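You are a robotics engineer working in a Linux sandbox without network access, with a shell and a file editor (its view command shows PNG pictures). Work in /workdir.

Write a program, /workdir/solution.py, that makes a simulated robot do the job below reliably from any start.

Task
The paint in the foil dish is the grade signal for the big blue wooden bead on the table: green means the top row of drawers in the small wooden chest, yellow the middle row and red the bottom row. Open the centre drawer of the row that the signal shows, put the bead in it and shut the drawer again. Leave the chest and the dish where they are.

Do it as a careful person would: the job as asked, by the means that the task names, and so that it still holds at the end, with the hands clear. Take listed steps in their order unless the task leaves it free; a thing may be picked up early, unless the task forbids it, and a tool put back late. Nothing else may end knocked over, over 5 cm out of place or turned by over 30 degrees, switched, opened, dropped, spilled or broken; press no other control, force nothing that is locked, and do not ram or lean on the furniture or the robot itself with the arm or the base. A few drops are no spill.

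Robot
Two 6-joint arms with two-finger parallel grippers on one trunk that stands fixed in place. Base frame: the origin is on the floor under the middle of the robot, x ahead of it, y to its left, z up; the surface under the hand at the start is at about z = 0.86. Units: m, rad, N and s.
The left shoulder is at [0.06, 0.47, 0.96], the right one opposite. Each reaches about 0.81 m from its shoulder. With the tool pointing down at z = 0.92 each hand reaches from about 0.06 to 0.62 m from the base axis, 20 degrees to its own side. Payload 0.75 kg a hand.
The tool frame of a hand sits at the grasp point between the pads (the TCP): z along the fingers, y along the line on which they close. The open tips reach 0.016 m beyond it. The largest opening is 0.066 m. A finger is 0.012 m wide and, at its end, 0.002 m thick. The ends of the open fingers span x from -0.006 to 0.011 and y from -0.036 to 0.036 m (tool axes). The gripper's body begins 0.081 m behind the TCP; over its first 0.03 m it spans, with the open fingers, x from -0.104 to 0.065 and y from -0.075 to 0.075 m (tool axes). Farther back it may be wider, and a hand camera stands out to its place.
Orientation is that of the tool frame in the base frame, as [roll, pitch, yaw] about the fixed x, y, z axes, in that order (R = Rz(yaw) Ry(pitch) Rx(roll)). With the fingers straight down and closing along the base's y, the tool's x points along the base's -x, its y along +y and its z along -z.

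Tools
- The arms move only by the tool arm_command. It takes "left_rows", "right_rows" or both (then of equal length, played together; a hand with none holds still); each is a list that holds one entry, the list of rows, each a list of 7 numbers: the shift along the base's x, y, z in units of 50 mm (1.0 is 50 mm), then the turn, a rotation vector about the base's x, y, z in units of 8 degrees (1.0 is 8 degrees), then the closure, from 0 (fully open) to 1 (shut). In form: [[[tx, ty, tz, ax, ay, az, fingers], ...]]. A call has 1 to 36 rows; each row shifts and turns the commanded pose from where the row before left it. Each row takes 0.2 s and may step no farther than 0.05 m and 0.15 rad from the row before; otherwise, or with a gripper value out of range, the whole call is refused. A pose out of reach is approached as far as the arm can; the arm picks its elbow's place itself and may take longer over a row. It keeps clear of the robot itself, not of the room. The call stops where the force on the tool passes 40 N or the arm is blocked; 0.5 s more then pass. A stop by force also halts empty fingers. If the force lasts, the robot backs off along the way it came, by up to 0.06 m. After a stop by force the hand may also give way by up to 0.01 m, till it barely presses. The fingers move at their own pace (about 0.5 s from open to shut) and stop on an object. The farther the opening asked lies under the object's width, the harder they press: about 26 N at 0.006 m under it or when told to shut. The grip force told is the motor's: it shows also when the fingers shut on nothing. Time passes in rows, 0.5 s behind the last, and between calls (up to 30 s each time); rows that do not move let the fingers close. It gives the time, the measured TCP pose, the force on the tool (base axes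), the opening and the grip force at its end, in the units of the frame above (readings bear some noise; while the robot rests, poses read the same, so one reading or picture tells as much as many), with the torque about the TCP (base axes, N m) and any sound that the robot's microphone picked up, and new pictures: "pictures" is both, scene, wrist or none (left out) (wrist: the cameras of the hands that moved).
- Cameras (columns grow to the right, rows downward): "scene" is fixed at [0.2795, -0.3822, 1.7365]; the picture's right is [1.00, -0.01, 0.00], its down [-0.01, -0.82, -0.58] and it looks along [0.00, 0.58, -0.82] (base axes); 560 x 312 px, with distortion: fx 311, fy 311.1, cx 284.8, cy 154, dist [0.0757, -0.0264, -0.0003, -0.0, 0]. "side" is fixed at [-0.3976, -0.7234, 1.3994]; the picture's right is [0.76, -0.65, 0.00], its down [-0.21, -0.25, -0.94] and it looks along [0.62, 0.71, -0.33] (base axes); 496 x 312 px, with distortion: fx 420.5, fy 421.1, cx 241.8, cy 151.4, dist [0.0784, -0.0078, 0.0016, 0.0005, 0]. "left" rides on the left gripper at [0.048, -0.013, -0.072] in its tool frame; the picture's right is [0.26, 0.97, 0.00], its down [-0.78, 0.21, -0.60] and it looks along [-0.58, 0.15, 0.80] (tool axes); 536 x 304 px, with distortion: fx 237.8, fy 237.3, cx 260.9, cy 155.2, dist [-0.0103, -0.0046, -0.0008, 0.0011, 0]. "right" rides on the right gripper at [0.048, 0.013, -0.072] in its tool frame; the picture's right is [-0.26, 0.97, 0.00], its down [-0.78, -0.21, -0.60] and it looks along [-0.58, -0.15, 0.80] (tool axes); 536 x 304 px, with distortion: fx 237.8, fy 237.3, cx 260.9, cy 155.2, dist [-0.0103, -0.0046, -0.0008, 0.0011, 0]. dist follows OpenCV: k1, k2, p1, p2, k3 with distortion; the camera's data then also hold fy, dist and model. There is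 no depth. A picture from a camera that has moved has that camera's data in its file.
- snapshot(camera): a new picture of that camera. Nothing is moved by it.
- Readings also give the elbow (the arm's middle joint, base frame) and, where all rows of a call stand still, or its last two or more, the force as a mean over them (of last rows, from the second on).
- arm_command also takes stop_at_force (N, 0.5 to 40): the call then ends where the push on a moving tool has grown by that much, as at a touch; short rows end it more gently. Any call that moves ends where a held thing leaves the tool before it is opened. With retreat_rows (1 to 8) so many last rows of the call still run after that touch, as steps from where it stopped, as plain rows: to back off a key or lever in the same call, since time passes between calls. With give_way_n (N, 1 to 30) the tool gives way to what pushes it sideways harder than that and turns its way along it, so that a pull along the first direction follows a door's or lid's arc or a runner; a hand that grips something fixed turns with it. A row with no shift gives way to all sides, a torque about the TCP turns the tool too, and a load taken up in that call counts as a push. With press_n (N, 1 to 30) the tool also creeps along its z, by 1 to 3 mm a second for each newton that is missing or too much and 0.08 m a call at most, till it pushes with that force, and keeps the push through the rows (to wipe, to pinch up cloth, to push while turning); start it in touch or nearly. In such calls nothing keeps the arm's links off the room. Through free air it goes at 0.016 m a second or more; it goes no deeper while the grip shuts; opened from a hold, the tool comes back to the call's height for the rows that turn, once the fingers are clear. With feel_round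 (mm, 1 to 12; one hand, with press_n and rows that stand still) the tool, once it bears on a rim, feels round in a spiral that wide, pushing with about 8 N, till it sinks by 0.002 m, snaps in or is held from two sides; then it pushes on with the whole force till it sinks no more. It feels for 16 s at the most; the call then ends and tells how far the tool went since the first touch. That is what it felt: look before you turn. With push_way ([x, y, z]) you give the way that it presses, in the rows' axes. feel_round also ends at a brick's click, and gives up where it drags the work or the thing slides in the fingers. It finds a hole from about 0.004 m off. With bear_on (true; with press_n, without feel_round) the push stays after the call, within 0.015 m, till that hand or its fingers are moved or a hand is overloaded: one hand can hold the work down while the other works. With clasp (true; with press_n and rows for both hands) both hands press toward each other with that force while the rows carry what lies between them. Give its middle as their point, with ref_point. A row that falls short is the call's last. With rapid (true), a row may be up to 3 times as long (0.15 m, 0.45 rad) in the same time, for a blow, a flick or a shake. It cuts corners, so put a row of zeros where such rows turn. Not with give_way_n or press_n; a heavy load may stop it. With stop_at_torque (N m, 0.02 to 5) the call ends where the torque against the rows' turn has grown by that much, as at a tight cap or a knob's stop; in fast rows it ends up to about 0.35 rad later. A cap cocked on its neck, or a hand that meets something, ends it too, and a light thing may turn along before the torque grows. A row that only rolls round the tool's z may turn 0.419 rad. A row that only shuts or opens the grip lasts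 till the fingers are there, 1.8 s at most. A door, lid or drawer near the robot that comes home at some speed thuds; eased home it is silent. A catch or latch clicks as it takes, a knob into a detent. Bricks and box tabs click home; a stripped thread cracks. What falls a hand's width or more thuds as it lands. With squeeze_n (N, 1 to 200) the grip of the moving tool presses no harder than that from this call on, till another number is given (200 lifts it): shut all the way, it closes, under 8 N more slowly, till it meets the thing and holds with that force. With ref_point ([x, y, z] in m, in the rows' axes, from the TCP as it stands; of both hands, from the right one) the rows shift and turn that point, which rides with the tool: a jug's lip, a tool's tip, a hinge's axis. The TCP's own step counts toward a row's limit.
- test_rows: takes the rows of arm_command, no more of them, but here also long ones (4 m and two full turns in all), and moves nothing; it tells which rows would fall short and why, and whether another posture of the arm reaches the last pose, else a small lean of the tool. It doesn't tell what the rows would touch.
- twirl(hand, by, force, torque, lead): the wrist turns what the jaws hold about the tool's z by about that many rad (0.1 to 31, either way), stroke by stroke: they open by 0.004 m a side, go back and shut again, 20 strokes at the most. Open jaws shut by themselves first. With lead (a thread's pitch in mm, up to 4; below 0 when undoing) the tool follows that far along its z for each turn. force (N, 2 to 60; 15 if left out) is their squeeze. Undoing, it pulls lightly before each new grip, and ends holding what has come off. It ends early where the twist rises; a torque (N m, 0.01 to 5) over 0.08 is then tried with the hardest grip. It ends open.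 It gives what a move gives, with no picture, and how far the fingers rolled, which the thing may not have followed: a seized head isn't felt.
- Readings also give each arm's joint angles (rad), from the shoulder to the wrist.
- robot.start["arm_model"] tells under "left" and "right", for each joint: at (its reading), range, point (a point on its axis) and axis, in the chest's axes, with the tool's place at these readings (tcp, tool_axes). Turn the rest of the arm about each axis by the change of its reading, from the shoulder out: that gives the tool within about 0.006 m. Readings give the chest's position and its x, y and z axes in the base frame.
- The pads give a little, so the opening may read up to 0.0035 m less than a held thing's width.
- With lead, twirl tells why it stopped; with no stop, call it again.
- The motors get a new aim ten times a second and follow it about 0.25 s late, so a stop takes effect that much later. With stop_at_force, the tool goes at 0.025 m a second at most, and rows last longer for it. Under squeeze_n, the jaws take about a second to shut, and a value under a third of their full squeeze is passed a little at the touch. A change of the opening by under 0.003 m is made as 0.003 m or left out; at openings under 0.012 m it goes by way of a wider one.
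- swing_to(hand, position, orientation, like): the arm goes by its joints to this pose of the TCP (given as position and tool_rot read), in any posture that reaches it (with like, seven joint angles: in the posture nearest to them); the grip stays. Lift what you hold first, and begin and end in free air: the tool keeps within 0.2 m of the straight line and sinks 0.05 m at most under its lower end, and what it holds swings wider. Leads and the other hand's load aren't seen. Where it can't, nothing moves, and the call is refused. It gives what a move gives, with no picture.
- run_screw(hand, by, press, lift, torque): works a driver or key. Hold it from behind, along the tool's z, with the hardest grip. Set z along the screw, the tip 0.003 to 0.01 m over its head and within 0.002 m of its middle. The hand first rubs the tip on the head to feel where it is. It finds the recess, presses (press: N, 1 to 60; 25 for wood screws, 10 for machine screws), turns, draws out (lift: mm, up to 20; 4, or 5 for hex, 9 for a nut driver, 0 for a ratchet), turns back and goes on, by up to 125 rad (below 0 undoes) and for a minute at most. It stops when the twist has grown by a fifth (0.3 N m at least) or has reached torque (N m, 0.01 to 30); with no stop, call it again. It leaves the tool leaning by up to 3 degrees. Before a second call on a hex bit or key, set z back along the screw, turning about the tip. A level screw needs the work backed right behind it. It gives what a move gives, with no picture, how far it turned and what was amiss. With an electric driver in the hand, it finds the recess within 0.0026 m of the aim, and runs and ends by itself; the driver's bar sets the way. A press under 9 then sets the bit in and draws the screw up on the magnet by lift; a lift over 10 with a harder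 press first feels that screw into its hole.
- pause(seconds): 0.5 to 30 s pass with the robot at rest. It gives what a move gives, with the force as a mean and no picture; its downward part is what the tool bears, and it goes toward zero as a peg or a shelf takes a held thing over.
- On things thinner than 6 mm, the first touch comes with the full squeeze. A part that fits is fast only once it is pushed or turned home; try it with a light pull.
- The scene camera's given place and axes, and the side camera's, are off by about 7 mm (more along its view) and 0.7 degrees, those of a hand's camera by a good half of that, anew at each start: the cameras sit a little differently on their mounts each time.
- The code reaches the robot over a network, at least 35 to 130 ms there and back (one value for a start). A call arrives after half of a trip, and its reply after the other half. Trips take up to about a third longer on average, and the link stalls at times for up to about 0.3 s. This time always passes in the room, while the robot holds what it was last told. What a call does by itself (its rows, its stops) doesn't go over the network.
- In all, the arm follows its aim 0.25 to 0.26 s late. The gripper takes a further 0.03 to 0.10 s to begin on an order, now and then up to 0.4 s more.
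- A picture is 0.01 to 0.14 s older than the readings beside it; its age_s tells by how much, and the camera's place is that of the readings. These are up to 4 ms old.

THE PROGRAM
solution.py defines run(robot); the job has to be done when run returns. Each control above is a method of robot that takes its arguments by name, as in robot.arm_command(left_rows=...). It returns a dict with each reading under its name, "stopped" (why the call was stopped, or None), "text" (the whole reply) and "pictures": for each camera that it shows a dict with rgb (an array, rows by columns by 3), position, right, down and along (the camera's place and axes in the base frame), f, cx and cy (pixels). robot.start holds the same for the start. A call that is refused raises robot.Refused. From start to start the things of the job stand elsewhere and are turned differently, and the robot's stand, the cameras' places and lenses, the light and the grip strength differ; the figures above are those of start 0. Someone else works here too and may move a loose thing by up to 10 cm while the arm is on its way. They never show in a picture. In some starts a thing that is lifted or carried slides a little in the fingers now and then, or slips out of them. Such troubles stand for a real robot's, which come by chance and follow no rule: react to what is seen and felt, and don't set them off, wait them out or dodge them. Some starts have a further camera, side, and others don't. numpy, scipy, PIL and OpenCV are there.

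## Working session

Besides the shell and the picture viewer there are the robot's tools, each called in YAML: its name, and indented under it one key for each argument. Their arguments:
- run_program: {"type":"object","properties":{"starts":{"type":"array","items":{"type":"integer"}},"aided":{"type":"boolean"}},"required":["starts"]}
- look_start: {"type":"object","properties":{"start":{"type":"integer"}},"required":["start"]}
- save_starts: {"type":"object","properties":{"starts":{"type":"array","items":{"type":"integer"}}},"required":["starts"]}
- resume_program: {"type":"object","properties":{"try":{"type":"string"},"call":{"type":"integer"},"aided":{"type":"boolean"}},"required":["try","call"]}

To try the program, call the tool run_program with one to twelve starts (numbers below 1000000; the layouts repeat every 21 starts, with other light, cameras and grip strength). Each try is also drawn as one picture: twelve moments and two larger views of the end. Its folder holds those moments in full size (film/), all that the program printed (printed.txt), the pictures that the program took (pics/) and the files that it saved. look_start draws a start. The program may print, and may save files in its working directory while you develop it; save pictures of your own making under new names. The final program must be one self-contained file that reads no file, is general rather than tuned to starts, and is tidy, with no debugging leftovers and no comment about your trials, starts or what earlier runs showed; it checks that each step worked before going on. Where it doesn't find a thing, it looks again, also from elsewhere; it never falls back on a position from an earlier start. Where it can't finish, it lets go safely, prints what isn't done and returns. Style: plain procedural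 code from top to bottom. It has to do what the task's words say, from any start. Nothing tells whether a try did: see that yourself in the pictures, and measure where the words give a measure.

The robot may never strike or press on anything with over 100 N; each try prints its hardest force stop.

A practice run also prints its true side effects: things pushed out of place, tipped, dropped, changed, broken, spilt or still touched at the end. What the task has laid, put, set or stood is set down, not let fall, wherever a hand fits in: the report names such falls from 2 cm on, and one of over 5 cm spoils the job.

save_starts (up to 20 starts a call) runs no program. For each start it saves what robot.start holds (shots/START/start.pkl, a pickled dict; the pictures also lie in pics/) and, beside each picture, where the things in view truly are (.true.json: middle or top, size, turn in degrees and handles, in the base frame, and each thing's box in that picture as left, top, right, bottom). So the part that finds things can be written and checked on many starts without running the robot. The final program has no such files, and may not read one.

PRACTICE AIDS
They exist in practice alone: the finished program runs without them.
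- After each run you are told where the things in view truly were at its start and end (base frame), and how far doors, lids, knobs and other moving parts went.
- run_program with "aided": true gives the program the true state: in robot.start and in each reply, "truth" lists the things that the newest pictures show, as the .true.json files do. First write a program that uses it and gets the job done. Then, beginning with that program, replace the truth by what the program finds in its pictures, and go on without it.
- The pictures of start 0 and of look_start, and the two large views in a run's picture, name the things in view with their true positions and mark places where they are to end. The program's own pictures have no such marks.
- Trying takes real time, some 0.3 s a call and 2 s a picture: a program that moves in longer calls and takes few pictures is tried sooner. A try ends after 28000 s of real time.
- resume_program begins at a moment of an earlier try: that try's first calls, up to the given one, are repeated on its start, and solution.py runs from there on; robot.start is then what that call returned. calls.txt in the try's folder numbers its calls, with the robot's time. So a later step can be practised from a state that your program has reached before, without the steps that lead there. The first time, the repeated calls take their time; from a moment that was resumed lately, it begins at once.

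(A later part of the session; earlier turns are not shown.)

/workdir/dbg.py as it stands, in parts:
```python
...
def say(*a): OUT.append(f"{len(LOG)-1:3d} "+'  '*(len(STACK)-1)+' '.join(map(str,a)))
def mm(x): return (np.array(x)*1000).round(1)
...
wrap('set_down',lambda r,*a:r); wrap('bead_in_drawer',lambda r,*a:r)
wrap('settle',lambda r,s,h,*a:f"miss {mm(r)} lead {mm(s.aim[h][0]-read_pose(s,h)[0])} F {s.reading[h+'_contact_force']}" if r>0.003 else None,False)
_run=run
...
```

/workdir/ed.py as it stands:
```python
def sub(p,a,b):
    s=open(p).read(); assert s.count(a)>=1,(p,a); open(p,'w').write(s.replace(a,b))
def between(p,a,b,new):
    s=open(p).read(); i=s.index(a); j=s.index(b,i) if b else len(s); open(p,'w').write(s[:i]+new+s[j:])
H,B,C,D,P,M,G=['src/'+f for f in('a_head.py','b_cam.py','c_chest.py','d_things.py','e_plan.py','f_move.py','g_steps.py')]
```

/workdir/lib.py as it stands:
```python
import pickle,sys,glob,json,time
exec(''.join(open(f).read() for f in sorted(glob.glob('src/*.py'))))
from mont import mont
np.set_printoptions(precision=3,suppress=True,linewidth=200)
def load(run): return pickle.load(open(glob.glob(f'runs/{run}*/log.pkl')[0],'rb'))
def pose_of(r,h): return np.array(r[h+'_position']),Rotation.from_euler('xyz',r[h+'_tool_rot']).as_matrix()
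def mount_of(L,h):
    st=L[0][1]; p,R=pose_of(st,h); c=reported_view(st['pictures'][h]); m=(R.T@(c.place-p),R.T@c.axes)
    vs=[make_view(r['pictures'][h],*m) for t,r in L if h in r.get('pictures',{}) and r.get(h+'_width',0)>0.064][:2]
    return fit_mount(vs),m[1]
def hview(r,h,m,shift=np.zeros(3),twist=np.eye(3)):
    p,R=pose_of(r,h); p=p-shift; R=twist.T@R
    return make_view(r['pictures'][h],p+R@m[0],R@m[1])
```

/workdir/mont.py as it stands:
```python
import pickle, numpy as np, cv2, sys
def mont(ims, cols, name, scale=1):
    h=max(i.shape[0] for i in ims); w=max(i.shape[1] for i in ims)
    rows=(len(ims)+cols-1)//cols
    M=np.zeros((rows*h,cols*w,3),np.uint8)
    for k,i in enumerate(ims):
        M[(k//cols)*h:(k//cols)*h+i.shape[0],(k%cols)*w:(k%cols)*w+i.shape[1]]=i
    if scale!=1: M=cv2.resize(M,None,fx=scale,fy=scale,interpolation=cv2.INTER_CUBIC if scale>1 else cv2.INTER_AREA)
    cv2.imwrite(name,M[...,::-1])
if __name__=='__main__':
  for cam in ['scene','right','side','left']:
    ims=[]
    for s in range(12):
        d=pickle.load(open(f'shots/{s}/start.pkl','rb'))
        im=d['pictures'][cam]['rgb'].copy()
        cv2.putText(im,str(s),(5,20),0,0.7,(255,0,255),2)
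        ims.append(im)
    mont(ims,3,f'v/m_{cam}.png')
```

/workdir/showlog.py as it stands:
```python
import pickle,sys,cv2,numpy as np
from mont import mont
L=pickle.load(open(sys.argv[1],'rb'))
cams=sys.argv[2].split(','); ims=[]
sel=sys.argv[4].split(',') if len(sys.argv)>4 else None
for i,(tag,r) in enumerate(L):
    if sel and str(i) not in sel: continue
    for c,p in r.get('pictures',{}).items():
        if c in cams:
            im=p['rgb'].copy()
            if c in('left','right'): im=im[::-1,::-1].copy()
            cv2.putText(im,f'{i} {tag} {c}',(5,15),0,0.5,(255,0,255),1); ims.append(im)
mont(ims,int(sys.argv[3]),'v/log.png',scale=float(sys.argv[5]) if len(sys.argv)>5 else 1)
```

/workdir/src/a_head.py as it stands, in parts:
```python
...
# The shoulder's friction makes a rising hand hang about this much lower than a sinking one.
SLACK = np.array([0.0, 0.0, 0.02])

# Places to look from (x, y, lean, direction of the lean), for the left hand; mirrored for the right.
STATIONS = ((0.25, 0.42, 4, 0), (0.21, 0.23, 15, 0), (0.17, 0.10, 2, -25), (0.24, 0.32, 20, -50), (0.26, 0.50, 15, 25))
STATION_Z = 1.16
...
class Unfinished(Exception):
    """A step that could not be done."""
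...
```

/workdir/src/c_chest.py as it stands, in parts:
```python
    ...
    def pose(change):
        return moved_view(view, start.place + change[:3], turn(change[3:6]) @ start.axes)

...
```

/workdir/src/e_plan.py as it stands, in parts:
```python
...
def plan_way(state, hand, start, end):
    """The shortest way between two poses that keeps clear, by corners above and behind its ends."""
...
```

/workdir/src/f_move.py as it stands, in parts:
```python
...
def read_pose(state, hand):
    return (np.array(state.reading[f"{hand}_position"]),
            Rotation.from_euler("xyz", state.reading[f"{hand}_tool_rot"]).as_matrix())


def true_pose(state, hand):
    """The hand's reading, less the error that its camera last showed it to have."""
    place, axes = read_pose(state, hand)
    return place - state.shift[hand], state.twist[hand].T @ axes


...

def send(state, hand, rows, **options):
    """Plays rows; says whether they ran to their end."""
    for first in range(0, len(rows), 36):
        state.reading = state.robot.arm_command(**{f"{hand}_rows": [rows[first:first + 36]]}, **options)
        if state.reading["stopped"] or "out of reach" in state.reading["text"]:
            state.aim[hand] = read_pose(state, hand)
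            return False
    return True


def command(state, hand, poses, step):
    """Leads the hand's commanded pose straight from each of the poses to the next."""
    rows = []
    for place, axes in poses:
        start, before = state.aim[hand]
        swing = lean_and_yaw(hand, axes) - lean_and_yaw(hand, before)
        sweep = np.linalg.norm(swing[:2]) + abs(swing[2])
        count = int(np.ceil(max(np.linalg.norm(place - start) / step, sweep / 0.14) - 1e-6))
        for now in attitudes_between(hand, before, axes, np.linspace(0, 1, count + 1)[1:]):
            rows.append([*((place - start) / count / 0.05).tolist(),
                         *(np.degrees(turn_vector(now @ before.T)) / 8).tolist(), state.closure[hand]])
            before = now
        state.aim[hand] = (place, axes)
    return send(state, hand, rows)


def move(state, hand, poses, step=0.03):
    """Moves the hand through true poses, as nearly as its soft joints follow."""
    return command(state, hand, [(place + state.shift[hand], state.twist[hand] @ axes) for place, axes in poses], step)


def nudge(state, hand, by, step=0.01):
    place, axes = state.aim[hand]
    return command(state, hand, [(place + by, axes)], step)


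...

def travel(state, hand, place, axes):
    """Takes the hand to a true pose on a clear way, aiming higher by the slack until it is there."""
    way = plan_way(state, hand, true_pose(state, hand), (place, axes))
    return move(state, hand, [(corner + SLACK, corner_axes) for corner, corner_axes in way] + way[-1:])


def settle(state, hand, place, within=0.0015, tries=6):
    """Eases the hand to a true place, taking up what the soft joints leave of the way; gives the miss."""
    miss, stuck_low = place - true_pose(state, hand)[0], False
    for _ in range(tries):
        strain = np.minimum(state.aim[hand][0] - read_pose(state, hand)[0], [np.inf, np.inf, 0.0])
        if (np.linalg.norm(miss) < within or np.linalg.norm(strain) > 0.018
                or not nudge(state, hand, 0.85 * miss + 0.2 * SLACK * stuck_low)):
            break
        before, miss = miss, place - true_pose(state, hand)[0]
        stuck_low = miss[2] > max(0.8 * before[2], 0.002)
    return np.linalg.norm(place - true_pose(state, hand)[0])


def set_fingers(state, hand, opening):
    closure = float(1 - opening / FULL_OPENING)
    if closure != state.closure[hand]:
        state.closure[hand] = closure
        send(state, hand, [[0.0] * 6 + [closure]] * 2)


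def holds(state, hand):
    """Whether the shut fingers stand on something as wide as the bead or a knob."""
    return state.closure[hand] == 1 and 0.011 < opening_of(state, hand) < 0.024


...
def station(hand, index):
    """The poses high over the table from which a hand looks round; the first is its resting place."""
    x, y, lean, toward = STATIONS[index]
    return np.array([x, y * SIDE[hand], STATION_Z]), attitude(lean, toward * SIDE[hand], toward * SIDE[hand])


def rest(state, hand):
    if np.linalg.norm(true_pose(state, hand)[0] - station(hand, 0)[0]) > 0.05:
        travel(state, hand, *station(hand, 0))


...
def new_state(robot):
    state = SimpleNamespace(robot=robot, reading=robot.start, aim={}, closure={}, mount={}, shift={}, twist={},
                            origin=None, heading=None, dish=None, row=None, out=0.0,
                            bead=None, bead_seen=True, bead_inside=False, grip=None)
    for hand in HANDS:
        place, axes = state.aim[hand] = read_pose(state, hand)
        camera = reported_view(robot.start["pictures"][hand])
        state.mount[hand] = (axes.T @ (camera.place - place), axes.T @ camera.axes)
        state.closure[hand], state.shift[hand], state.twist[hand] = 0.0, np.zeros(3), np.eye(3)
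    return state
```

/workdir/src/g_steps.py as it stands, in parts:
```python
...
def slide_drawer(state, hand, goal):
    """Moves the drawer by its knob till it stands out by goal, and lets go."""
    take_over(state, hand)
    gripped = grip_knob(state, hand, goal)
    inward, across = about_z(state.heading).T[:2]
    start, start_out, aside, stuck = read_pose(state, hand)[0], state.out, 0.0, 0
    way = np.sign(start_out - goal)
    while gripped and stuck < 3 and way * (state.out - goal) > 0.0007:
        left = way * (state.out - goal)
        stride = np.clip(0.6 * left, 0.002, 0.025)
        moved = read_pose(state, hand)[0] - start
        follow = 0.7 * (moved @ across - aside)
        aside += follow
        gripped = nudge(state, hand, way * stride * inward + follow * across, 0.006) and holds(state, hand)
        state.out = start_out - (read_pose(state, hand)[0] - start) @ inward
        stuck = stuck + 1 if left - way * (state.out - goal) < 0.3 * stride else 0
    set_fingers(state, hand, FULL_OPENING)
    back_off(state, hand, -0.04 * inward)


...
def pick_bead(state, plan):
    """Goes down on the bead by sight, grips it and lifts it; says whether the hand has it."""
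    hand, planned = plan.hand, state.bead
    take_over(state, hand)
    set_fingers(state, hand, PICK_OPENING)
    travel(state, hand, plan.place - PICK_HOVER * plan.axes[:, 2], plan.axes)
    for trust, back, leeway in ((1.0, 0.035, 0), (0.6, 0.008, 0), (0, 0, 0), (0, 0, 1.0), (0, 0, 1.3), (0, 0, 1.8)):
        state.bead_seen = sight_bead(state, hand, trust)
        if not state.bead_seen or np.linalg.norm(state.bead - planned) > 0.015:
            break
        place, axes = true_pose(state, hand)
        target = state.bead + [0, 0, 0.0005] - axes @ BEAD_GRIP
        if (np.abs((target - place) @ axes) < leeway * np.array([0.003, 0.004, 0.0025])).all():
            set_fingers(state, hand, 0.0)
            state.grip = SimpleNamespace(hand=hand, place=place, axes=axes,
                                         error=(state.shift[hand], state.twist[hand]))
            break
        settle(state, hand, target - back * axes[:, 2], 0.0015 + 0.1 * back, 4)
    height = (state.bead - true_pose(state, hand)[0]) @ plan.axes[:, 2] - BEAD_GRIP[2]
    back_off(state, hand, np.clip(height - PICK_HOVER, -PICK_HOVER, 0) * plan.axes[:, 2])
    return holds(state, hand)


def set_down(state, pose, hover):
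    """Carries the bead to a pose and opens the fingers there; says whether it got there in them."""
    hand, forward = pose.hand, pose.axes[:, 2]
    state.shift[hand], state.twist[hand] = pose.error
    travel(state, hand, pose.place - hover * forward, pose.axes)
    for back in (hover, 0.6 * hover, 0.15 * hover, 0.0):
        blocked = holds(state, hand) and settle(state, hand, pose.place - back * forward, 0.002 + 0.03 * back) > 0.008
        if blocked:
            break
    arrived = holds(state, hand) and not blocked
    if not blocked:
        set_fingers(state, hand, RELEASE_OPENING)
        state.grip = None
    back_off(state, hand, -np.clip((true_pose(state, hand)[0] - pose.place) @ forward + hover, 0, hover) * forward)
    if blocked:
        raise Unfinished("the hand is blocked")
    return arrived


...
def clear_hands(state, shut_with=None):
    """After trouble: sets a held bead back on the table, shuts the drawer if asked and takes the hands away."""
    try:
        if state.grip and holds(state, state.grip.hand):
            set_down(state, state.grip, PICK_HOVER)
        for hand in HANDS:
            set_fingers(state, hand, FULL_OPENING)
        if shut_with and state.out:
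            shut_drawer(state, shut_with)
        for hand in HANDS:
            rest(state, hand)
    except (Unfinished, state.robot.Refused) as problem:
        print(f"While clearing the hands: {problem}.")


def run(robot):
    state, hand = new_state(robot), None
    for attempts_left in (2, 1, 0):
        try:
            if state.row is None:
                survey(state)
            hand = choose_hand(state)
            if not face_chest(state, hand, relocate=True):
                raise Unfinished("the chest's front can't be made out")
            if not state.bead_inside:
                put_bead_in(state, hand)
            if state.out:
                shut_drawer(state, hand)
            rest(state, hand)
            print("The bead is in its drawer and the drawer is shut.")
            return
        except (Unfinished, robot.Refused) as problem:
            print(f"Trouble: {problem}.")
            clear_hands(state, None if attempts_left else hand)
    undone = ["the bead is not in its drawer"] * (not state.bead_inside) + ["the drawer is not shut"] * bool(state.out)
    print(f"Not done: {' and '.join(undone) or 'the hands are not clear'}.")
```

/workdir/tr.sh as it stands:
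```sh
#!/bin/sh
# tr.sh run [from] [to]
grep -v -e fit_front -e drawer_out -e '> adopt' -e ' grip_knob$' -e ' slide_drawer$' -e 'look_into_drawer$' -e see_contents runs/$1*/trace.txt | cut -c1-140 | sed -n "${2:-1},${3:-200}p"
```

```bash
cd /workdir && cp -r src src_v2 && python - <<'E'
from ed import *
between(M,'def send(','def command(','''def upward_force(state, hand):
    return state.reading[f"{hand}_contact_force"][2]


def send(state, hand, rows, **options):
    """Plays rows; says whether they ran to their end."""
    for first in range(0, len(rows), 36):
        try:
            state.reading = state.robot.arm_command(**{f"{hand}_rows": [rows[first:first + 36]]}, **options)
        except state.robot.Refused as refusal:
            state.aim[hand] = read_pose(state, hand)
            raise Unfinished(f"a move was refused ({refusal})") from refusal
        if state.reading["stopped"] or "out of reach" in state.reading["text"]:
            state.aim[hand] = read_pose(state, hand)
            return False
    return True


''')
between(M,'def travel(','def set_fingers(','''def travel(state, hand, place, axes):
    """Takes the hand to a true pose on a clear way, aiming higher by the slack until it is there."""
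    way = plan_way(state, hand, true_pose(state, hand), (place, axes))
    arrived = move(state, hand, [(corner + SLACK, corner_axes) for corner, corner_axes in way] + way[-1:])
    state.friction = max(upward_force(state, hand), LEAST_FRICTION)
    return arrived


def settle(state, hand, place, within=0.0015, tries=6):
    """Eases the hand to a true place, taking up what the soft joints leave of the way; gives the miss.

    It ends early, with state.landed set, where the hand comes to bear on something.
    """
    miss, stuck_low, state.landed = place - true_pose(state, hand)[0], False, False
    for _ in range(tries):
        strain = np.minimum(state.aim[hand][0] - read_pose(state, hand)[0], [np.inf, np.inf, 0.0])
        if (state.landed or np.linalg.norm(miss) < within or np.linalg.norm(strain) > 0.018
                or not nudge(state, hand, 0.85 * miss + 0.2 * SLACK * stuck_low)):
            break
        before, miss = miss, place - true_pose(state, hand)[0]
        stuck_low = miss[2] > max(0.8 * before[2], 0.002)
        state.landed = miss[2] < min(0.3 * before[2], 0.0) and upward_force(state, hand) > state.friction + TOUCH
    return np.linalg.norm(place - true_pose(state, hand)[0])


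''')
sub(M,'''    if np.linalg.norm(true_pose(state, hand)[0] - station(hand, 0)[0]) > 0.05:
        travel(state, hand, *station(hand, 0))''','''    if state.origin is None:
        move(state, hand, [station(hand, 0)])
    elif np.linalg.norm(true_pose(state, hand)[0] - station(hand, 0)[0]) > 0.05:
        travel(state, hand, *station(hand, 0))''')
sub(M,'''origin=None, heading=None, dish=None, row=None, out=0.0,
''','''friction=LEAST_FRICTION, landed=False, origin=None, heading=None, dish=None, row=None,
                            out=0.0, ''')
sub(M,'''out=0.0,                             bead''','''out=0.0, bead''')
sub(H,'''SLACK = np.array([0.0, 0.0, 0.02])
''','''SLACK = np.array([0.0, 0.0, 0.02])
# It also shows as a force (N) on a sinking hand; a touch adds to that.
LEAST_FRICTION, TOUCH = 5.0, 4.5
''')
sub(G,'follow * across, 0.006) and holds','follow * across, stride / 4) and holds')
sub(G,'''        settle(state, hand, target - back * axes[:, 2], 0.0015 + 0.1 * back, 4)
''','''        settle(state, hand, target - back * axes[:, 2], 0.0015 + 0.1 * back, 4)
        if state.landed:
            too_high = true_pose(state, hand)[0][2] - target[2]
            if too_high > 0.011:
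                break
            state.shift[hand] = state.shift[hand] + [0, 0, too_high]
''')
between(G,'''    for back in (hover, 0.6 * hover''','''    if not blocked:''','''    for back in (hover, 0.6 * hover, 0.15 * hover, 0.0):
        if (not holds(state, hand) or settle(state, hand, pose.place - back * forward, 0.002 + 0.03 * back) > 0.008
                or state.landed):
            break
    arrived = holds(state, hand)
    blocked = arrived and np.linalg.norm(true_pose(state, hand)[0] - pose.place) > 0.012
''')
sub(G,'except (Unfinished, state.robot.Refused) as','except Unfinished as')
sub(G,'except (Unfinished, robot.Refused) as','except Unfinished as')
E
sed -n '/^def new_state/,$p' src/f_move.py; sed -n '/^def set_down/,/^def bead_in/p' src/g_steps.py
sed -i 's/if r>0.003 else None,False)/+(" LANDED" if s.landed else "") if r>0.003 or s.landed else None,False)/' dbg.py; grep -n "wrap('settle'" dbg.py
cat > p_slip.py <<'E'

# ---- dev: drop the bead once during the carry
SHARES=[0.15,0.4,0.6,0.8]
_sd=set_down; _dropped=[]; _send=send
def set_down(state,pose,hover):
    global send
    if not _dropped:
        _dropped.append(1)
        share=SHARES[int(abs(state.robot.start['right_position'][0])*1e4)%len(SHARES)]
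        def once(state,hand,rows,**o):
            global send
            send=_send
            n=max(1,int(len(rows)*share)); _send(state,hand,rows[:n])
            say('DEV drop at',share,mm(true_pose(state,hand)[0])); print('DEV drop',share,mm(true_pose(state,hand)[0]))
            _send(state,hand,[[0.0]*6+[0.6]]*2); _send(state,hand,[[0.0]*6+[1.0]]*2)
            state.aim[hand]=read_pose(state,hand); return False
        send=once
    return _sd(state,pose,hover)
E
./build.sh dbg.py p_slip.py
```

```text
def new_state(robot):
    state = SimpleNamespace(robot=robot, reading=robot.start, aim={}, closure={}, mount={}, shift={}, twist={},
                            friction=LEAST_FRICTION, landed=False, origin=None, heading=None, dish=None, row=None,
                            out=0.0, bead=None, bead_seen=True, bead_inside=False, grip=None)
    for hand in HANDS:
        place, axes = state.aim[hand] = read_pose(state, hand)
        camera = reported_view(robot.start["pictures"][hand])
        state.mount[hand] = (axes.T @ (camera.place - place), axes.T @ camera.axes)
        state.closure[hand], state.shift[hand], state.twist[hand] = 0.0, np.zeros(3), np.eye(3)
    return state


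def set_down(state, pose, hover):
    """Carries the bead to a pose and opens the fingers there; says whether it got there in them."""
    hand, forward = pose.hand, pose.axes[:, 2]
    state.shift[hand], state.twist[hand] = pose.error
    travel(state, hand, pose.place - hover * forward, pose.axes)
    for back in (hover, 0.6 * hover, 0.15 * hover, 0.0):
        if (not holds(state, hand) or settle(state, hand, pose.place - back * forward, 0.002 + 0.03 * back) > 0.008
                or state.landed):
            break
    arrived = holds(state, hand)
    blocked = arrived and np.linalg.norm(true_pose(state, hand)[0] - pose.place) > 0.012
    if not blocked:
        set_fingers(state, hand, RELEASE_OPENING)
        state.grip = None
    back_off(state, hand, -np.clip((true_pose(state, hand)[0] - pose.place) @ forward + hover, 0, hover) * forward)
    if blocked:
        raise Unfinished("the hand is blocked")
    return arrived


def bead_in_drawer(state, release):
62:wrap('settle',lambda r,s,h,*a:f"miss {mm(r)} lead {mm(s.aim[h][0]-read_pose(s,h)[0])} F {s.reading[h+'_contact_force']}" +(" LANDED" if s.landed else "") if r>0.003 or s.landed else None,False)
1304 solution.py
```

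run_program:
  starts: [25,26,27,28]
  aided: true

```text
start 25: the program ran to its end; ended at 476 s after 246 calls; force stops 0; side effects: big bead blue on the floor; picture: runs/013_start25/film.png
truly, at the start (base frame, m): blanks drawer middle [0.535, 0.04, 0.949], slid to 0.0 (shut 0.0, open 0.11); big bead middle [0.34, -0.16, 0.868], turned 180.0 degrees; pictures drawer middle [0.535, 0.164, 1.013], slid to 0.0 (shut 0.0, open 0.11); badges drawer middle [0.535, -0.084, 1.013], slid to 0.0 (shut 0.0, open 0.11); beads drawer middle [0.535, 0.04, 1.013], slid to 0.0 (shut 0.0, open 0.11); buttons drawer middle [0.535, 0.164, 0.949], slid to 0.0 (shut 0.0, open 0.11); pegs drawer middle [0.535, -0.084, 0.949], slid to 0.0 (shut 0.0, open 0.11); small wooden chest middle [0.54, 0.04, 0.959], turned 180.0 degrees; foil dish middle [0.35, -0.34, 0.872], turned 180.0 degrees; corks drawer middle [0.535, 0.164, 0.885], slid to 0.0 (shut 0.0, open 0.11); erasers drawer middle [0.535, -0.084, 0.885], slid to 0.0 (shut 0.0, open 0.11); glue stick cap middle [0.54, -0.32, 0.943], turned -90.0 degrees; spools drawer middle [0.535, 0.04, 0.885], slid to 0.0 (shut 0.0, open 0.11); glue stick middle [0.54, -0.32, 0.904], turned -90.0 degrees; blunt pencil middle [0.558, -0.223, 0.864], turned -91.0 degrees; blunt pencil middle [0.578, -0.191, 0.864], turned -97.0 degrees
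truly, at the end (base frame, m): blanks drawer middle [0.536, 0.041, 0.949], slid to 0.0 (shut 0.0, open 0.11); badges drawer middle [0.535, -0.083, 1.013], slid to 0.0 (shut 0.0, open 0.11); beads drawer middle [0.536, 0.041, 1.013], slid to 0.0 (shut 0.0, open 0.11); pegs drawer middle [0.535, -0.083, 0.949], slid to 0.0 (shut 0.0, open 0.11); pictures drawer middle [0.537, 0.165, 1.013], slid to 0.0 (shut 0.0, open 0.11); small wooden chest middle [0.541, 0.041, 0.959], turned 180.0 degrees
truly, parts that move: blanks drawer slides from 0 (shut) to 110 (open) mm: 0 at the start, 0 to 102.4 on the way, 0 at the end; pictures drawer slides from 0 (shut) to 110 (open) mm: 0 at the start, 0 to 0 on the way, 0 at the end; badges drawer slides from 0 (shut) to 110 (open) mm: 0 at the start, 0 to 0 on the way, 0 at the end; beads drawer slides from 0 (shut) to 110 (open) mm: 0 at the start, 0 to 0 on the way, 0 at the end; buttons drawer slides from 0 (shut) to 110 (open) mm: 0 at the start, 0 to 0 on the way, 0 at the end; pegs drawer slides from 0 (shut) to 110 (open) mm: 0 at the start, 0 to 0 on the way, 0 at the end; corks drawer slides from 0 (shut) to 110 (open) mm: 0 at the start, 0 to 0 on the way, 0 at the end; erasers drawer slides from 0 (shut) to 110 (open) mm: 0 at the start, 0 to 0 on the way, 0 at the end
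The paint is yellow.
DEV drop 0.8 [ 337.     4.3 1040.8]
Trouble: the hand is blocked.
While clearing the hands: the hand is blocked.
Trouble: the hand is blocked.
While clearing the hands: the hand is blocked.
Trouble: the bead is lost.
Not done: the bead is not in its drawer.
calls 247 time 476.4 cpu 105

start 26: the program ran to its end; ended at 508 s after 257 calls; force stops 0; side effects: big bead blue is still touched; big bead blue was dropped, not set down; big bead was let fall 14 cm into its place; picture: runs/013_start26/film.png
truly, at the start (base frame, m): blanks drawer middle [0.535, 0.04, 0.949], slid to 0.0 (shut 0.0, open 0.11); big bead middle [0.34, -0.16, 0.868], turned 180.0 degrees; pictures drawer middle [0.535, 0.164, 1.013], slid to 0.0 (shut 0.0, open 0.11); beads drawer middle [0.535, 0.04, 1.013], slid to 0.0 (shut 0.0, open 0.11); badges drawer middle [0.535, -0.084, 1.013], slid to 0.0 (shut 0.0, open 0.11); buttons drawer middle [0.535, 0.164, 0.949], slid to 0.0 (shut 0.0, open 0.11); pegs drawer middle [0.535, -0.084, 0.949], slid to 0.0 (shut 0.0, open 0.11); small wooden chest middle [0.54, 0.04, 0.959], turned 180.0 degrees; foil dish middle [0.35, -0.34, 0.872], turned 180.0 degrees; corks drawer middle [0.535, 0.164, 0.885], slid to 0.0 (shut 0.0, open 0.11); spools drawer middle [0.535, 0.04, 0.885], slid to 0.0 (shut 0.0, open 0.11); erasers drawer middle [0.535, -0.084, 0.885], slid to 0.0 (shut 0.0, open 0.11); glue stick cap middle [0.54, -0.32, 0.943], turned -90.0 degrees; glue stick middle [0.54, -0.32, 0.904], turned -90.0 degrees; blunt pencil middle [0.558, -0.223, 0.864], turned -91.0 degrees; blunt pencil middle [0.578, -0.191, 0.864], turned -97.0 degrees
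truly, at the end (base frame, m): blanks drawer middle [0.432, 0.04, 0.949], slid to 0.1032 (shut 0.0, open 0.11); big bead middle [0.117, 0.034, 0.843], turned -128.0 degrees; blanks drawer top [0.433, 0.04, 0.935], turned 180.0 degrees; badge blank middle [0.405, 0.016, 0.937], turned 180.0 degrees; beads drawer middle [0.535, 0.04, 1.013], slid to 0.0 (shut 0.0, open 0.11); foil dish middle [0.35, -0.34, 0.872], turned 180.0 degrees; badges drawer middle [0.535, -0.084, 1.013], slid to 0.0 (shut 0.0, open 0.11); pictures drawer middle [0.535, 0.164, 1.013], slid to 0.0 (shut 0.0, open 0.11); small wooden chest middle [0.54, 0.04, 0.959], turned 180.0 degrees; pegs drawer middle [0.535, -0.084, 0.949], slid to 0.0 (shut 0.0, open 0.11); buttons drawer middle [0.535, 0.164, 0.949], slid to 0.0 (shut 0.0, open 0.11); spools drawer middle [0.535, 0.04, 0.885], slid to 0.0 (shut 0.0, open 0.11); glue stick cap middle [0.54, -0.32, 0.943], turned -90.0 degrees; erasers drawer middle [0.535, -0.084, 0.885], slid to 0.0 (shut 0.0, open 0.11); corks drawer middle [0.535, 0.164, 0.885], slid to 0.0 (shut 0.0, open 0.11); rubber stamp middle [0.54, -0.42, 0.899], turned -102.0 degrees
truly, parts that move: blanks drawer slides from 0 (shut) to 110 (open) mm: 0 at the start, 0 to 103.2 on the way, 103.2 at the end; pictures drawer slides from 0 (shut) to 110 (open) mm: 0 at the start, 0 to 0 on the way, 0 at the end; beads drawer slides from 0 (shut) to 110 (open) mm: 0 at the start, 0 to 0 on the way, 0 at the end; badges drawer slides from 0 (shut) to 110 (open) mm: 0 at the start, 0 to 0 on the way, 0 at the end; buttons drawer slides from 0 (shut) to 110 (open) mm: 0 at the start, 0 to 0 on the way, 0 at the end; pegs drawer slides from 0 (shut) to 110 (open) mm: 0 at the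 start, 0 to 0 on the way, 0 at the end; corks drawer slides from 0 (shut) to 110 (open) mm: 0 at the start, 0 to 0 on the way, 0 at the end; spools drawer slides from 0 (shut) to 110 (open) mm: 0 at the start, 0 to 0 on the way, 0 at the end
The paint is yellow.
DEV drop 0.4 [297.9 -52.4 989.9]
Trouble: the drawer doesn't shut.
Trouble: the drawer doesn't shut.
Trouble: the drawer doesn't shut.
While clearing the hands: the drawer doesn't shut.
Not done: the bead is not in its drawer and the drawer is not shut.
calls 258 time 508.4 cpu 102

start 27: the program ran to its end; ended at 386 s after 193 calls; force stops 0; side effects: none; picture: runs/013_start27/film.png
truly, at the start (base frame, m): blanks drawer middle [0.535, 0.04, 0.949], slid to 0.0 (shut 0.0, open 0.11); big bead middle [0.34, -0.16, 0.868], turned 180.0 degrees; badges drawer middle [0.535, -0.084, 1.013], slid to 0.0 (shut 0.0, open 0.11); pegs drawer middle [0.535, -0.084, 0.949], slid to 0.0 (shut 0.0, open 0.11); beads drawer middle [0.535, 0.04, 1.013], slid to 0.0 (shut 0.0, open 0.11); foil dish middle [0.35, -0.34, 0.872], turned 180.0 degrees; small wooden chest middle [0.54, 0.04, 0.959], turned 180.0 degrees; erasers drawer middle [0.535, -0.084, 0.885], slid to 0.0 (shut 0.0, open 0.11); glue stick cap middle [0.54, -0.32, 0.943], turned -90.0 degrees; pictures drawer middle [0.535, 0.164, 1.013], slid to 0.0 (shut 0.0, open 0.11); flower painting middle [0.555, 0.32, 0.86], turned -169.0 degrees; spools drawer middle [0.535, 0.04, 0.885], slid to 0.0 (shut 0.0, open 0.11); glue stick middle [0.54, -0.32, 0.904], turned -90.0 degrees; blunt pencil middle [0.558, -0.223, 0.864], turned -91.0 degrees; buttons drawer middle [0.535, 0.164, 0.949], slid to 0.0 (shut 0.0, open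 0.11)
truly, at the end (base frame, m): blanks drawer middle [0.536, 0.039, 0.949], slid to 0.0 (shut 0.0, open 0.11); foil dish middle [0.35, -0.34, 0.872], turned 180.0 degrees; glue stick cap middle [0.54, -0.32, 0.943], turned -90.0 degrees; rubber stamp middle [0.54, -0.42, 0.899], turned -102.0 degrees; glue stick middle [0.54, -0.32, 0.904], turned -90.0 degrees; pictures drawer middle [0.535, 0.163, 1.013], slid to 0.0 (shut 0.0, open 0.11); wooden plaque middle [0.56, -0.54, 0.864], turned 180.0 degrees
truly, parts that move: blanks drawer slides from 0 (shut) to 110 (open) mm: 0 at the start, 0 to 104.4 on the way, 0 at the end; badges drawer slides from 0 (shut) to 110 (open) mm: 0 at the start, 0 to 0 on the way, 0 at the end; pegs drawer slides from 0 (shut) to 110 (open) mm: 0 at the start, 0 to 0 on the way, 0 at the end; beads drawer slides from 0 (shut) to 110 (open) mm: 0 at the start, 0 to 0 on the way, 0 at the end; erasers drawer slides from 0 (shut) to 110 (open) mm: 0 at the start, 0 to 0 on the way, 0 at the end; pictures drawer slides from 0 (shut) to 110 (open) mm: 0 at the start, 0 to 0 on the way, 0 at the end; spools drawer slides from 0 (shut) to 110 (open) mm: 0 at the start, 0 to 0 on the way, 0 at the end; buttons drawer slides from 0 (shut) to 110 (open) mm: 0 at the start, 0 to 0 on the way, 0 at the end
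The paint is yellow.
DEV drop 0.6 [ 342.9  -18.1 1046.2]
Trouble: the bead is lost.
Trouble: the bead is lost.
Trouble: the bead is lost.
Not done: the bead is not in its drawer.
calls 194 time 386.2 cpu 60

start 28: the program ran to its end; ended at 626 s after 423 calls; force stops 0; side effects: big bead blue was dropped, not set down; big bead was let fall 8 cm into its place; picture: runs/013_start28/film.png
truly, at the start (base frame, m): blanks drawer middle [0.535, 0.04, 0.949], slid to 0.0 (shut 0.0, open 0.11); big bead middle [0.34, -0.16, 0.868], turned 180.0 degrees; badges drawer middle [0.535, -0.084, 1.013], slid to 0.0 (shut 0.0, open 0.11); beads drawer middle [0.535, 0.04, 1.013], slid to 0.0 (shut 0.0, open 0.11); pegs drawer middle [0.535, -0.084, 0.949], slid to 0.0 (shut 0.0, open 0.11); small wooden chest middle [0.54, 0.04, 0.959], turned 180.0 degrees; erasers drawer middle [0.535, -0.084, 0.885], slid to 0.0 (shut 0.0, open 0.11); foil dish middle [0.35, -0.34, 0.872], turned 180.0 degrees; pictures drawer middle [0.535, 0.164, 1.013], slid to 0.0 (shut 0.0, open 0.11); spools drawer middle [0.535, 0.04, 0.885], slid to 0.0 (shut 0.0, open 0.11); glue stick cap middle [0.54, -0.32, 0.943], turned -90.0 degrees; flower painting middle [0.555, 0.32, 0.86], turned -169.0 degrees; buttons drawer middle [0.535, 0.164, 0.949], slid to 0.0 (shut 0.0, open 0.11); blunt pencil middle [0.558, -0.223, 0.864], turned -91.0 degrees; blunt pencil middle [0.578, -0.191, 0.864], turned -97.0 degrees; glue stick middle [0.54, -0.32, 0.904], turned -90.0 degrees
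truly, at the end (base frame, m): blanks drawer middle [0.429, 0.04, 0.949], slid to 0.1054 (shut 0.0, open 0.11); big bead middle [0.283, -0.041, 0.87], turned -157.0 degrees; blanks drawer top [0.431, 0.04, 0.935], turned 180.0 degrees; badge blank middle [0.403, 0.016, 0.937], turned 180.0 degrees; badge blank middle [0.403, 0.064, 0.937], turned 180.0 degrees; beads drawer middle [0.535, 0.04, 1.013], slid to 0.0 (shut 0.0, open 0.11); foil dish middle [0.35, -0.34, 0.872], turned 180.0 degrees; badges drawer middle [0.535, -0.084, 1.013], slid to 0.0 (shut 0.0, open 0.11); pictures drawer middle [0.535, 0.164, 1.013], slid to 0.0 (shut 0.0, open 0.11); small wooden chest middle [0.54, 0.04, 0.959], turned 180.0 degrees; pegs drawer middle [0.535, -0.084, 0.949], slid to 0.0 (shut 0.0, open 0.11); buttons drawer middle [0.535, 0.164, 0.949], slid to 0.0 (shut 0.0, open 0.11); spools drawer middle [0.535, 0.04, 0.885], slid to 0.0 (shut 0.0, open 0.11); glue stick cap middle [0.54, -0.32, 0.943], turned -90.0 degrees; erasers drawer middle [0.535, -0.084, 0.885], slid to 0.0 (shut 0.0, open 0.11); corks drawer middle [0.535, 0.164, 0.885], slid to 0.0 (shut 0.0, open 0.11)
truly, parts that move: blanks drawer slides from 0 (shut) to 110 (open) mm: 0 at the start, 0 to 105.4 on the way, 105.4 at the end; badges drawer slides from 0 (shut) to 110 (open) mm: 0 at the start, 0 to 0 on the way, 0 at the end; beads drawer slides from 0 (shut) to 110 (open) mm: 0 at the start, 0 to 0 on the way, 0 at the end; pegs drawer slides from 0 (shut) to 110 (open) mm: 0 at the start, 0 to 0 on the way, 0 at the end; erasers drawer slides from 0 (shut) to 110 (open) mm: 0 at the start, 0 to 0 on the way, 0 at the end; pictures drawer slides from 0 (shut) to 110 (open) mm: 0 at the start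, 0 to 0 on the way, 0 at the end; spools drawer slides from 0 (shut) to 110 (open) mm: 0 at the start, 0 to 0 on the way, 0 at the end; buttons drawer slides from 0 (shut) to 110 (open) mm: 0 at the start, 0 to 0 on the way, 0 at the end
The paint is yellow.
DEV drop 0.15 [ 306.9 -147.5  964.4]
Trouble: the bead doesn't stay in the fingers.
Trouble: the bead doesn't stay in the fingers.
Trouble: the bead doesn't stay in the fingers.
While clearing the hands: the drawer doesn't shut.
Not done: the bead is not in its drawer and the drawer is not shut.
calls 424 time 626.0 cpu 103
```

```bash
cd /workdir && for s in 28 27; do echo == $s; ./tr.sh 013_start$s 12 75 | grep -v -e settle_repeats -e plan_release -e 'pick_bead$' -e 'set_down$' -e 'face_chest$' ; done
```

```text
== 28
 46   -> sight_bead True [ 332.5 -202.3  868. ] shiftz 4.9 in tool [-12.  -29.6  96. ]
 47 -> pick_bead False w 0.0459 left at [-122.3 -177.6    8. ] lean 42 toward -41 yaw -41 score 14.3
 49   -> sight_bead True [ 332.6 -200.1  868. ] shiftz 4.0 in tool [-2.6  2.2 84.7]
 52   -> sight_bead True [ 331.6 -198.9  868. ] shiftz 2.8 in tool [ 5.8  0.8 46.9]
 55   -> sight_bead True [ 331.2 -198.3  868. ] shiftz 2.1 in tool [ 4.8 -0.5 18.9]
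 58   -> sight_bead True [ 330.6 -198.   868. ] shiftz 1.5 in tool [ 4.5 -0.6 11.4]
 60 -> pick_bead True w 0.0186 left at [-128.9 -207.8    8. ] lean 45 toward -61 yaw -61 score 6.3
 61   DEV drop at 0.15 [ 306.9 -147.5  964.4]
 65 -> set_down False
 65 bead_in_drawer
 68        TRUE big bead [283. -41. 870.] -157.0 90
 70 -> bead_in_drawer False
 70 search_bead
 81 -> search_bead True [285.9 -60.8 868. ]
 85   -> sight_bead False [285.9 -60.8 868. ] shiftz -1.2 in tool [ 21.2  -3.7 114.1]
 86 -> pick_bead False w 0.0459 left at [-177.5  -66.9    8. ] lean 27 toward 9 yaw 9 score 24.3
 86 search_bead
 98 -> search_bead True [285.3 -60.6 868. ]
102   -> sight_bead False [285.3 -60.6 868. ] shiftz -1.2 in tool [ 22.5  -3.9 114.7]
103 -> pick_bead False w 0.0459 left at [-178.1  -66.7    8. ] lean 27 toward -1 yaw -1 score 24.3
103 search_bead
115 -> search_bead True [285.3 -60.9 868. ]
119   -> sight_bead True [274.5 -78.6 868. ] shiftz 12.9 in tool [ 10.6 -27.   98.7]
120 -> pick_bead False w 0.0459 left at [-178.1  -67.1    8. ] lean 21 toward -21 yaw -29 score 24.5
122   -> sight_bead True [280.5 -81.1 868. ] shiftz 4.5 in tool [  7.2   0.9 125.1]
122   -> settle miss 79.3 lead [  1.7   0.2 -25.6] F [0.8, -4.0, 6.4]
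123   -> sight_bead True [279.6 -80.8 868. ] shiftz 6.3 in tool [  7.7   0.7 122.9]
123   -> settle miss 104.0 lead [  1.6   0.2 -25.3] F [0.0, -3.4, 5.9]
124   -> sight_bead True [279.4 -80.7 868. ] shiftz 6.2 in tool [  7.5   0.5 122.5]
124   -> settle miss 111.6 lead [  1.7   0.  -24.9] F [-0.1, -1.7, 5.7]
125   -> sight_bead True [279.6 -80.5 868. ] shiftz 6.3 in tool [  7.4   0.4 122.2]
125   -> settle miss 111.3 lead [  1.6  -0.1 -24.6] F [0.1, -1.6, 4.1]
126   -> sight_bead True [279.7 -81.1 868. ] shiftz 6.4 in tool [  7.1   0.3 122. ]
126   -> settle miss 111.1 lead [  1.6   0.3 -24.4] F [-0.2, -1.5, 5.6]
127   -> sight_bead True [279.8 -81.1 868. ] shiftz 6.4 in tool [  7.1   0.2 121.8]
127   -> settle miss 110.9 lead [  1.5   0.2 -24.2] F [-0.8, -0.2, 3.7]
128 -> pick_bead False w 0.0459 left at [-188.7  -84.9    8. ] lean 12 toward -31 yaw -31 score 28.7
130   -> sight_bead True [279.8 -81.  868. ] shiftz 5.9 in tool [ 15.5  -1.7 113.6]
130   -> settle miss 68.8 lead [ -1.8  -0.3 -24.4] F [1.6, -4.4, 5.9]
131   -> sight_bead True [279.5 -80.8 868. ] shiftz 6.6 in tool [ 15.5  -1.8 112.5]
131   -> settle miss 94.4 lead [ -1.7  -0.3 -24.1] F [1.3, -2.9, 5.0]
132   -> sight_bead True [279.3 -80.6 868. ] shiftz 6.6 in tool [ 15.3  -1.8 112.2]
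132   -> settle miss 102.0 lead [ -1.7  -0.4 -23.7] F [0.9, -3.2, 6.1]
133   -> sight_bead True [279.5 -80.7 868. ] shiftz 6.6 in tool [ 14.9  -1.9 111.9]
133   -> settle miss 101.7 lead [ -1.6  -0.5 -23.4] F [1.3, -2.0, 4.5]
134   -> sight_bead True [279.4 -80.6 868. ] shiftz 6.6 in tool [ 14.9  -1.9 111.8]
134   -> settle miss 101.5 lead [ -1.5  -0.5 -23.2] F [0.8, -0.5, 4.1]
135   -> sight_bead True [279.6 -80.7 868. ] shiftz 6.7 in tool [ 14.7  -2.  111.6]
135   -> settle miss 101.3 lead [ -1.6  -0.5 -23. ] F [1.0, -0.2, 3.8]
136 -> pick_bead False w 0.0459 left at [-183.3  -87.3    8. ] lean 15 toward -21 yaw -21 score 28.0
138   -> sight_bead True [278.2 -80.7 868. ] shiftz 8.3 in tool [ 13.1  -1.5 109.1]
138   -> settle miss 63.9 lead [  0.6   0.4 -21.5] F [1.1, -9.8, 5.6]
139   -> sight_bead True [278.3 -80.4 868. ] shiftz 8.2 in tool [ 13.   -1.6 109. ]
139   -> settle miss 90.6 lead [  0.5   0.3 -21.3] F [1.4, -7.8, 5.4]
== 27
 41   -> sight_bead True [ 343.6 -167.1  868. ] shiftz 3.1 in tool [-0.4  9.3 87.9]
 44   -> sight_bead True [ 342.6 -166.3  868. ] shiftz 2.2 in tool [ 5.5  0.  46.1]
 47   -> sight_bead True [ 341.9 -166.1  868. ] shiftz 1.8 in tool [ 4.4 -0.1 19.3]
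 49   -> sight_bead True [ 341.6 -165.9  868. ] shiftz 1.5 in tool [ 4.   0.3 11.9]
 51 -> pick_bead True w 0.0183 left at [-132.1 -206.5    8. ] lean 39 toward -50 yaw -50 score 20.0
 52   DEV drop at 0.6 [ 342.9  -18.1 1046.2]
 53   !! None ['heard: thud']
 54   !! None ['heard: thud']
 56 -> set_down False
 56 bead_in_drawer
 59        TRUE big bead [138. 119.  56.] 74.0 90
 61 -> bead_in_drawer False
 61 search_bead
 87 -> search_bead False [ 341.6 -165.9  868. ]
 87 shut_drawer
 96     -> grip_knob True w 0.0168 heading 0.1
106   -> slide_drawer out 0.1
108        TRUE small wooden chest [541.  39. 959.] -180.0 0
108   -> face_chest chest [469.7  32.4 860. ] 0.1
108 search_bead
134 -> search_bead False [ 341.6 -165.9  868. ]
134 clear_hands
137 -> face_chest chest [470.   32.1 860. ] 0.1
137 search_bead
163 -> search_bead False [ 341.6 -165.9  868. ]
163 clear_hands
166 -> face_chest chest [470.5  32.7 860. ] 0.2
166 search_bead
192 -> search_bead False [ 341.6 -165.9  868. ]
192 clear_hands
```

```bash
cd /workdir && for s in 25 26; do echo == $s; ./tr.sh 013_start$s 22 85 | grep -v -e settle_repeats -e plan_release -e 'pick_bead$' -e 'set_down$' -e 'face_chest$' ; done
```

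```text
== 25
 52 -> search_bead True [293.1 -83.1 868. ]
 55   -> sight_bead True [ 279.6 -130.5  868. ] shiftz 5.4 in tool [ -2.3 -50.4  94.8]
 56 -> pick_bead False w 0.046 left at [-159.9  -91.8    8. ] lean 24 toward -20 yaw -20 score 25.2
 58   -> sight_bead True [ 280.1 -129.3  868. ] shiftz 5.4 in tool [-0.2  1.7 92.5]
 61   -> sight_bead True [ 280. -128.  868.] shiftz 3.8 in tool [ 4.4  0.9 47.4]
 64   -> sight_bead True [ 279.6 -126.9  868. ] shiftz 3.4 in tool [ 5.2  0.7 19.2]
 69   -> sight_bead True [ 279.5 -126.9  868. ] shiftz 3.3 in tool [3.3 0.7 9.1]
 71 -> pick_bead True w 0.0183 left at [-173.  -139.3    8. ] lean 24 toward -40 yaw -40 score 24.9
 72   DEV drop at 0.8 [ 337.     4.3 1040.8]
 73   !! None ['heard: thud']
 76 -> set_down False
 76 bead_in_drawer
 79        TRUE big bead [332. -89. 868.] 148.0 0
 81 -> bead_in_drawer False
 81 search_bead
 86 -> search_bead True [337.4 -75.2 868. ]
 86 bring_nearer
 86   -> plan_handover right at [-130.  150.    8.] lean 42 toward 30 yaw 30 score 25.3
 88   -> face_chest chest [453.8   7.4 860. ] -0.5
 91     -> sight_bead True [ 315.9 -120.1  868. ] shiftz 8.3 in tool [ 37.8 -13.9  63.2]
 92   -> pick_bead False w 0.046 right at [-115.7  -83.6    8. ] lean 42 toward 50 yaw 50 score 15.4
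 96   -> sight_bead True [ 311.9 -131.8  868. ] shiftz 3.7 in tool [  8.  -13.1 103.2]
 99   -> sight_bead True [ 313.  -129.6  868. ] shiftz 3.9 in tool [ 3.7  2.3 46.9]
102   -> sight_bead True [ 313.9 -128.5  868. ] shiftz 4.1 in tool [ 2.8  2.  19.4]
105   -> sight_bead True [ 314.1 -128.1  868. ] shiftz 4.1 in tool [ 3.9  0.6 10.6]
107 -> pick_bead True w 0.0183 left at [-136.9 -128.6    8. ] lean 30 toward -20 yaw -20 score 23.2
110   -> settle miss 38.5 lead [  3.2  -2.1 -18.5] F [1.2, -4.9, 6.1]
111 clear_hands
112     -> settle miss 18.3 lead [  1.5  -4.2 -17.7] F [1.5, -3.4, 5.5]
116      TRUE big bead [ 222. -175.  868.] 150.0 0
116 -> face_chest chest [448.9  -9.6 860. ] -2.7
116 open_drawer
127   -> sight_bead False [ 314.1 -128.1  868. ] shiftz 3.3 in tool [ 14.1   0.6 105.8]
128 -> pick_bead False w 0.046 left at [-129.1 -124.6    8. ] lean 39 toward -23 yaw -23 score 17.7
128 search_bead
134 -> search_bead True [ 216.8 -164.3  868. ]
137   -> sight_bead True [ 195.  -233.7  868. ] shiftz 1.9 in tool [-34.9 -49.8 134.6]
138 -> pick_bead False w 0.046 left at [-224.7 -165.2    8. ] lean 24 toward -63 yaw -63 score 24.5
140   -> sight_bead True [ 190.8 -227.2  868. ] shiftz 8.1 in tool [12.3  0.2 94.7]
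143   -> sight_bead True [ 192.  -225.9  868. ] shiftz 6.4 in tool [ 6.9  3.1 47.3]
146   -> sight_bead True [ 193.3 -224.   868. ] shiftz 5.0 in tool [ 7.3  1.4 19.8]
149   -> sight_bead True [ 193.5 -223.4  868. ] shiftz 4.5 in tool [ 5.4 -0.4 10.8]
151 -> pick_bead True w 0.0186 left at [-243.2 -235.6    8. ] lean 42 toward -73 yaw -73 score 15.1
152   -> settle miss 20.3 lead [  1.9  -1.9 -20.1] F [0.5, -2.5, 5.6]
153 clear_hands
== 26
 56 -> set_down False
 56 bead_in_drawer
 59        TRUE big bead [117.  34. 843.] -128.0 90
 61 -> bead_in_drawer False
 61 search_bead
 87 -> search_bead False [ 334.7 -170.7  868. ]
 87 shut_drawer
 91       -> settle miss 34.6 lead [  2.7  -5.3 -22.5] F [-4.1, 14.3, 0.5]
 91       -> settle miss 49.4 lead [  2.7  -5.3 -22.5] F [-4.1, 14.3, 0.5]
 91     -> grip_knob False w 0.066 heading 0.5
 92   -> slide_drawer out 103.5
 94   -> face_chest chest [464.5  31.3 860. ] 0.5
 98       -> settle miss 33.8 lead [  1.1  -3.7 -21.6] F [-3.5, 14.4, 0.3]
 98       -> settle miss 48.0 lead [  1.1  -3.7 -21.6] F [-3.5, 14.4, 0.3]
 98     -> grip_knob False w 0.066 heading 0.2
 99   -> slide_drawer out 103.5
101   -> face_chest chest [464.5  31.3 860. ] 0.2
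105       -> settle miss 33.2 lead [  1.7  -5.7 -20.4] F [-3.7, 12.9, 0.3]
105       -> settle miss 47.9 lead [  1.7  -5.7 -20.4] F [-3.7, 12.9, 0.3]
105     -> grip_knob False w 0.066 heading -0.2
106   -> slide_drawer out 103.5
108   -> face_chest chest [464.5  31.3 860. ] -0.2
112       -> settle miss 33.0 lead [  2.3  -4.2 -19.9] F [-3.4, 15.3, 0.5]
112       -> settle miss 48.1 lead [  2.3  -4.2 -19.9] F [-3.4, 15.3, 0.5]
112     -> grip_knob False w 0.066 heading 0.1
113   -> slide_drawer out 103.5
115   -> face_chest chest [464.5  31.3 860. ] 0.1
115 clear_hands
118 -> face_chest chest [465.3  31.5 860. ] 0.1
118 search_bead
144 -> search_bead False [ 334.7 -170.7  868. ]
144 shut_drawer
148       -> settle miss 33.6 lead [  1.   -5.2 -21.7] F [-3.9, 15.4, 0.1]
148       -> settle miss 47.7 lead [  1.   -5.2 -21.7] F [-3.9, 15.4, 0.1]
148     -> grip_knob False w 0.066 heading 0.2
149   -> slide_drawer out 103.5
151   -> face_chest chest [465.3  31.5 860. ] 0.2
155       -> settle miss 33.1 lead [  0.9  -7.  -21.2] F [-4.4, 14.6, 1.2]
155       -> settle miss 47.5 lead [  0.9  -7.  -21.2] F [-4.4, 14.6, 1.2]
155     -> grip_knob False w 0.066 heading 0.5
156   -> slide_drawer out 103.5
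158   -> face_chest chest [465.3  31.5 860. ] 0.5
162       -> settle miss 31.8 lead [  2.8  -4.6 -19.5] F [-3.3, 13.4, 0.4]
162       -> settle miss 47.5 lead [  2.8  -4.6 -19.5] F [-3.3, 13.4, 0.4]
162     -> grip_knob False w 0.066 heading 0.3
163   -> slide_drawer out 103.5
```

```bash
cd /workdir && cat t18.py; python showlog.py runs/013_start28/log.pkl left 3 85,102,119,122,130,138 1
```

```text
from lib import *
ims=[]
for run,h,idx in [a.split(':') for a in sys.argv[1:]]:
    L=load(run); m=mount_of(L,h)
    for i in map(int,idx.split(',')):
        r=L[i][1]; v=make_view(r['pictures'][h],*m); vv=hview(r,h,m)
        S=sight_beads(vv)
        if not S: print(run,i,'none'); continue
        s=max(S,key=lambda s:s.roundness+5*s.by_size[2])
        p,R=pose_of(r,h); c=project(vv,s.by_size); d=s.by_size-vv.place; n=np.linalg.norm(d); d/=n
        a=unit(np.cross(d,[0,0,1.])); b=np.cross(d,a); t=np.linspace(0,2*np.pi,37)
        ring=project(vv,s.by_size+BEAD_LOOKS*(np.outer(np.cos(t),a)+np.outer(np.sin(t),b)))
        k=4; x0,y0=(c-40).astype(int)
        im=cv2.copyMakeBorder(r['pictures'][h]['rgb'],50,50,50,50,0)[y0+50:y0+130,x0+50:x0+130]
        im=cv2.resize((255*(im/255.)**0.7).astype(np.uint8),None,fx=k,fy=k,interpolation=cv2.INTER_CUBIC)
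        for q in ring: cv2.circle(im,tuple(((q-[x0,y0]+0.5)*k).astype(int).tolist()),1,(255,255,0),-1)
        im=im[::-1,::-1].copy(); cv2.putText(im,f'{run[4:]} {i} d={n*1000:.0f} r={s.roundness:.2f}',(5,15),0,0.5,(255,0,255),1); ims.append(im)
        print(run,i,'tcp',(p*1000).round(1),'bead',(s.by_size*1000).round(1),'tool',((s.by_size-p)@R*1000).round(1),round(s.roundness,2))
mont(ims,5,'v/t18.png')
```

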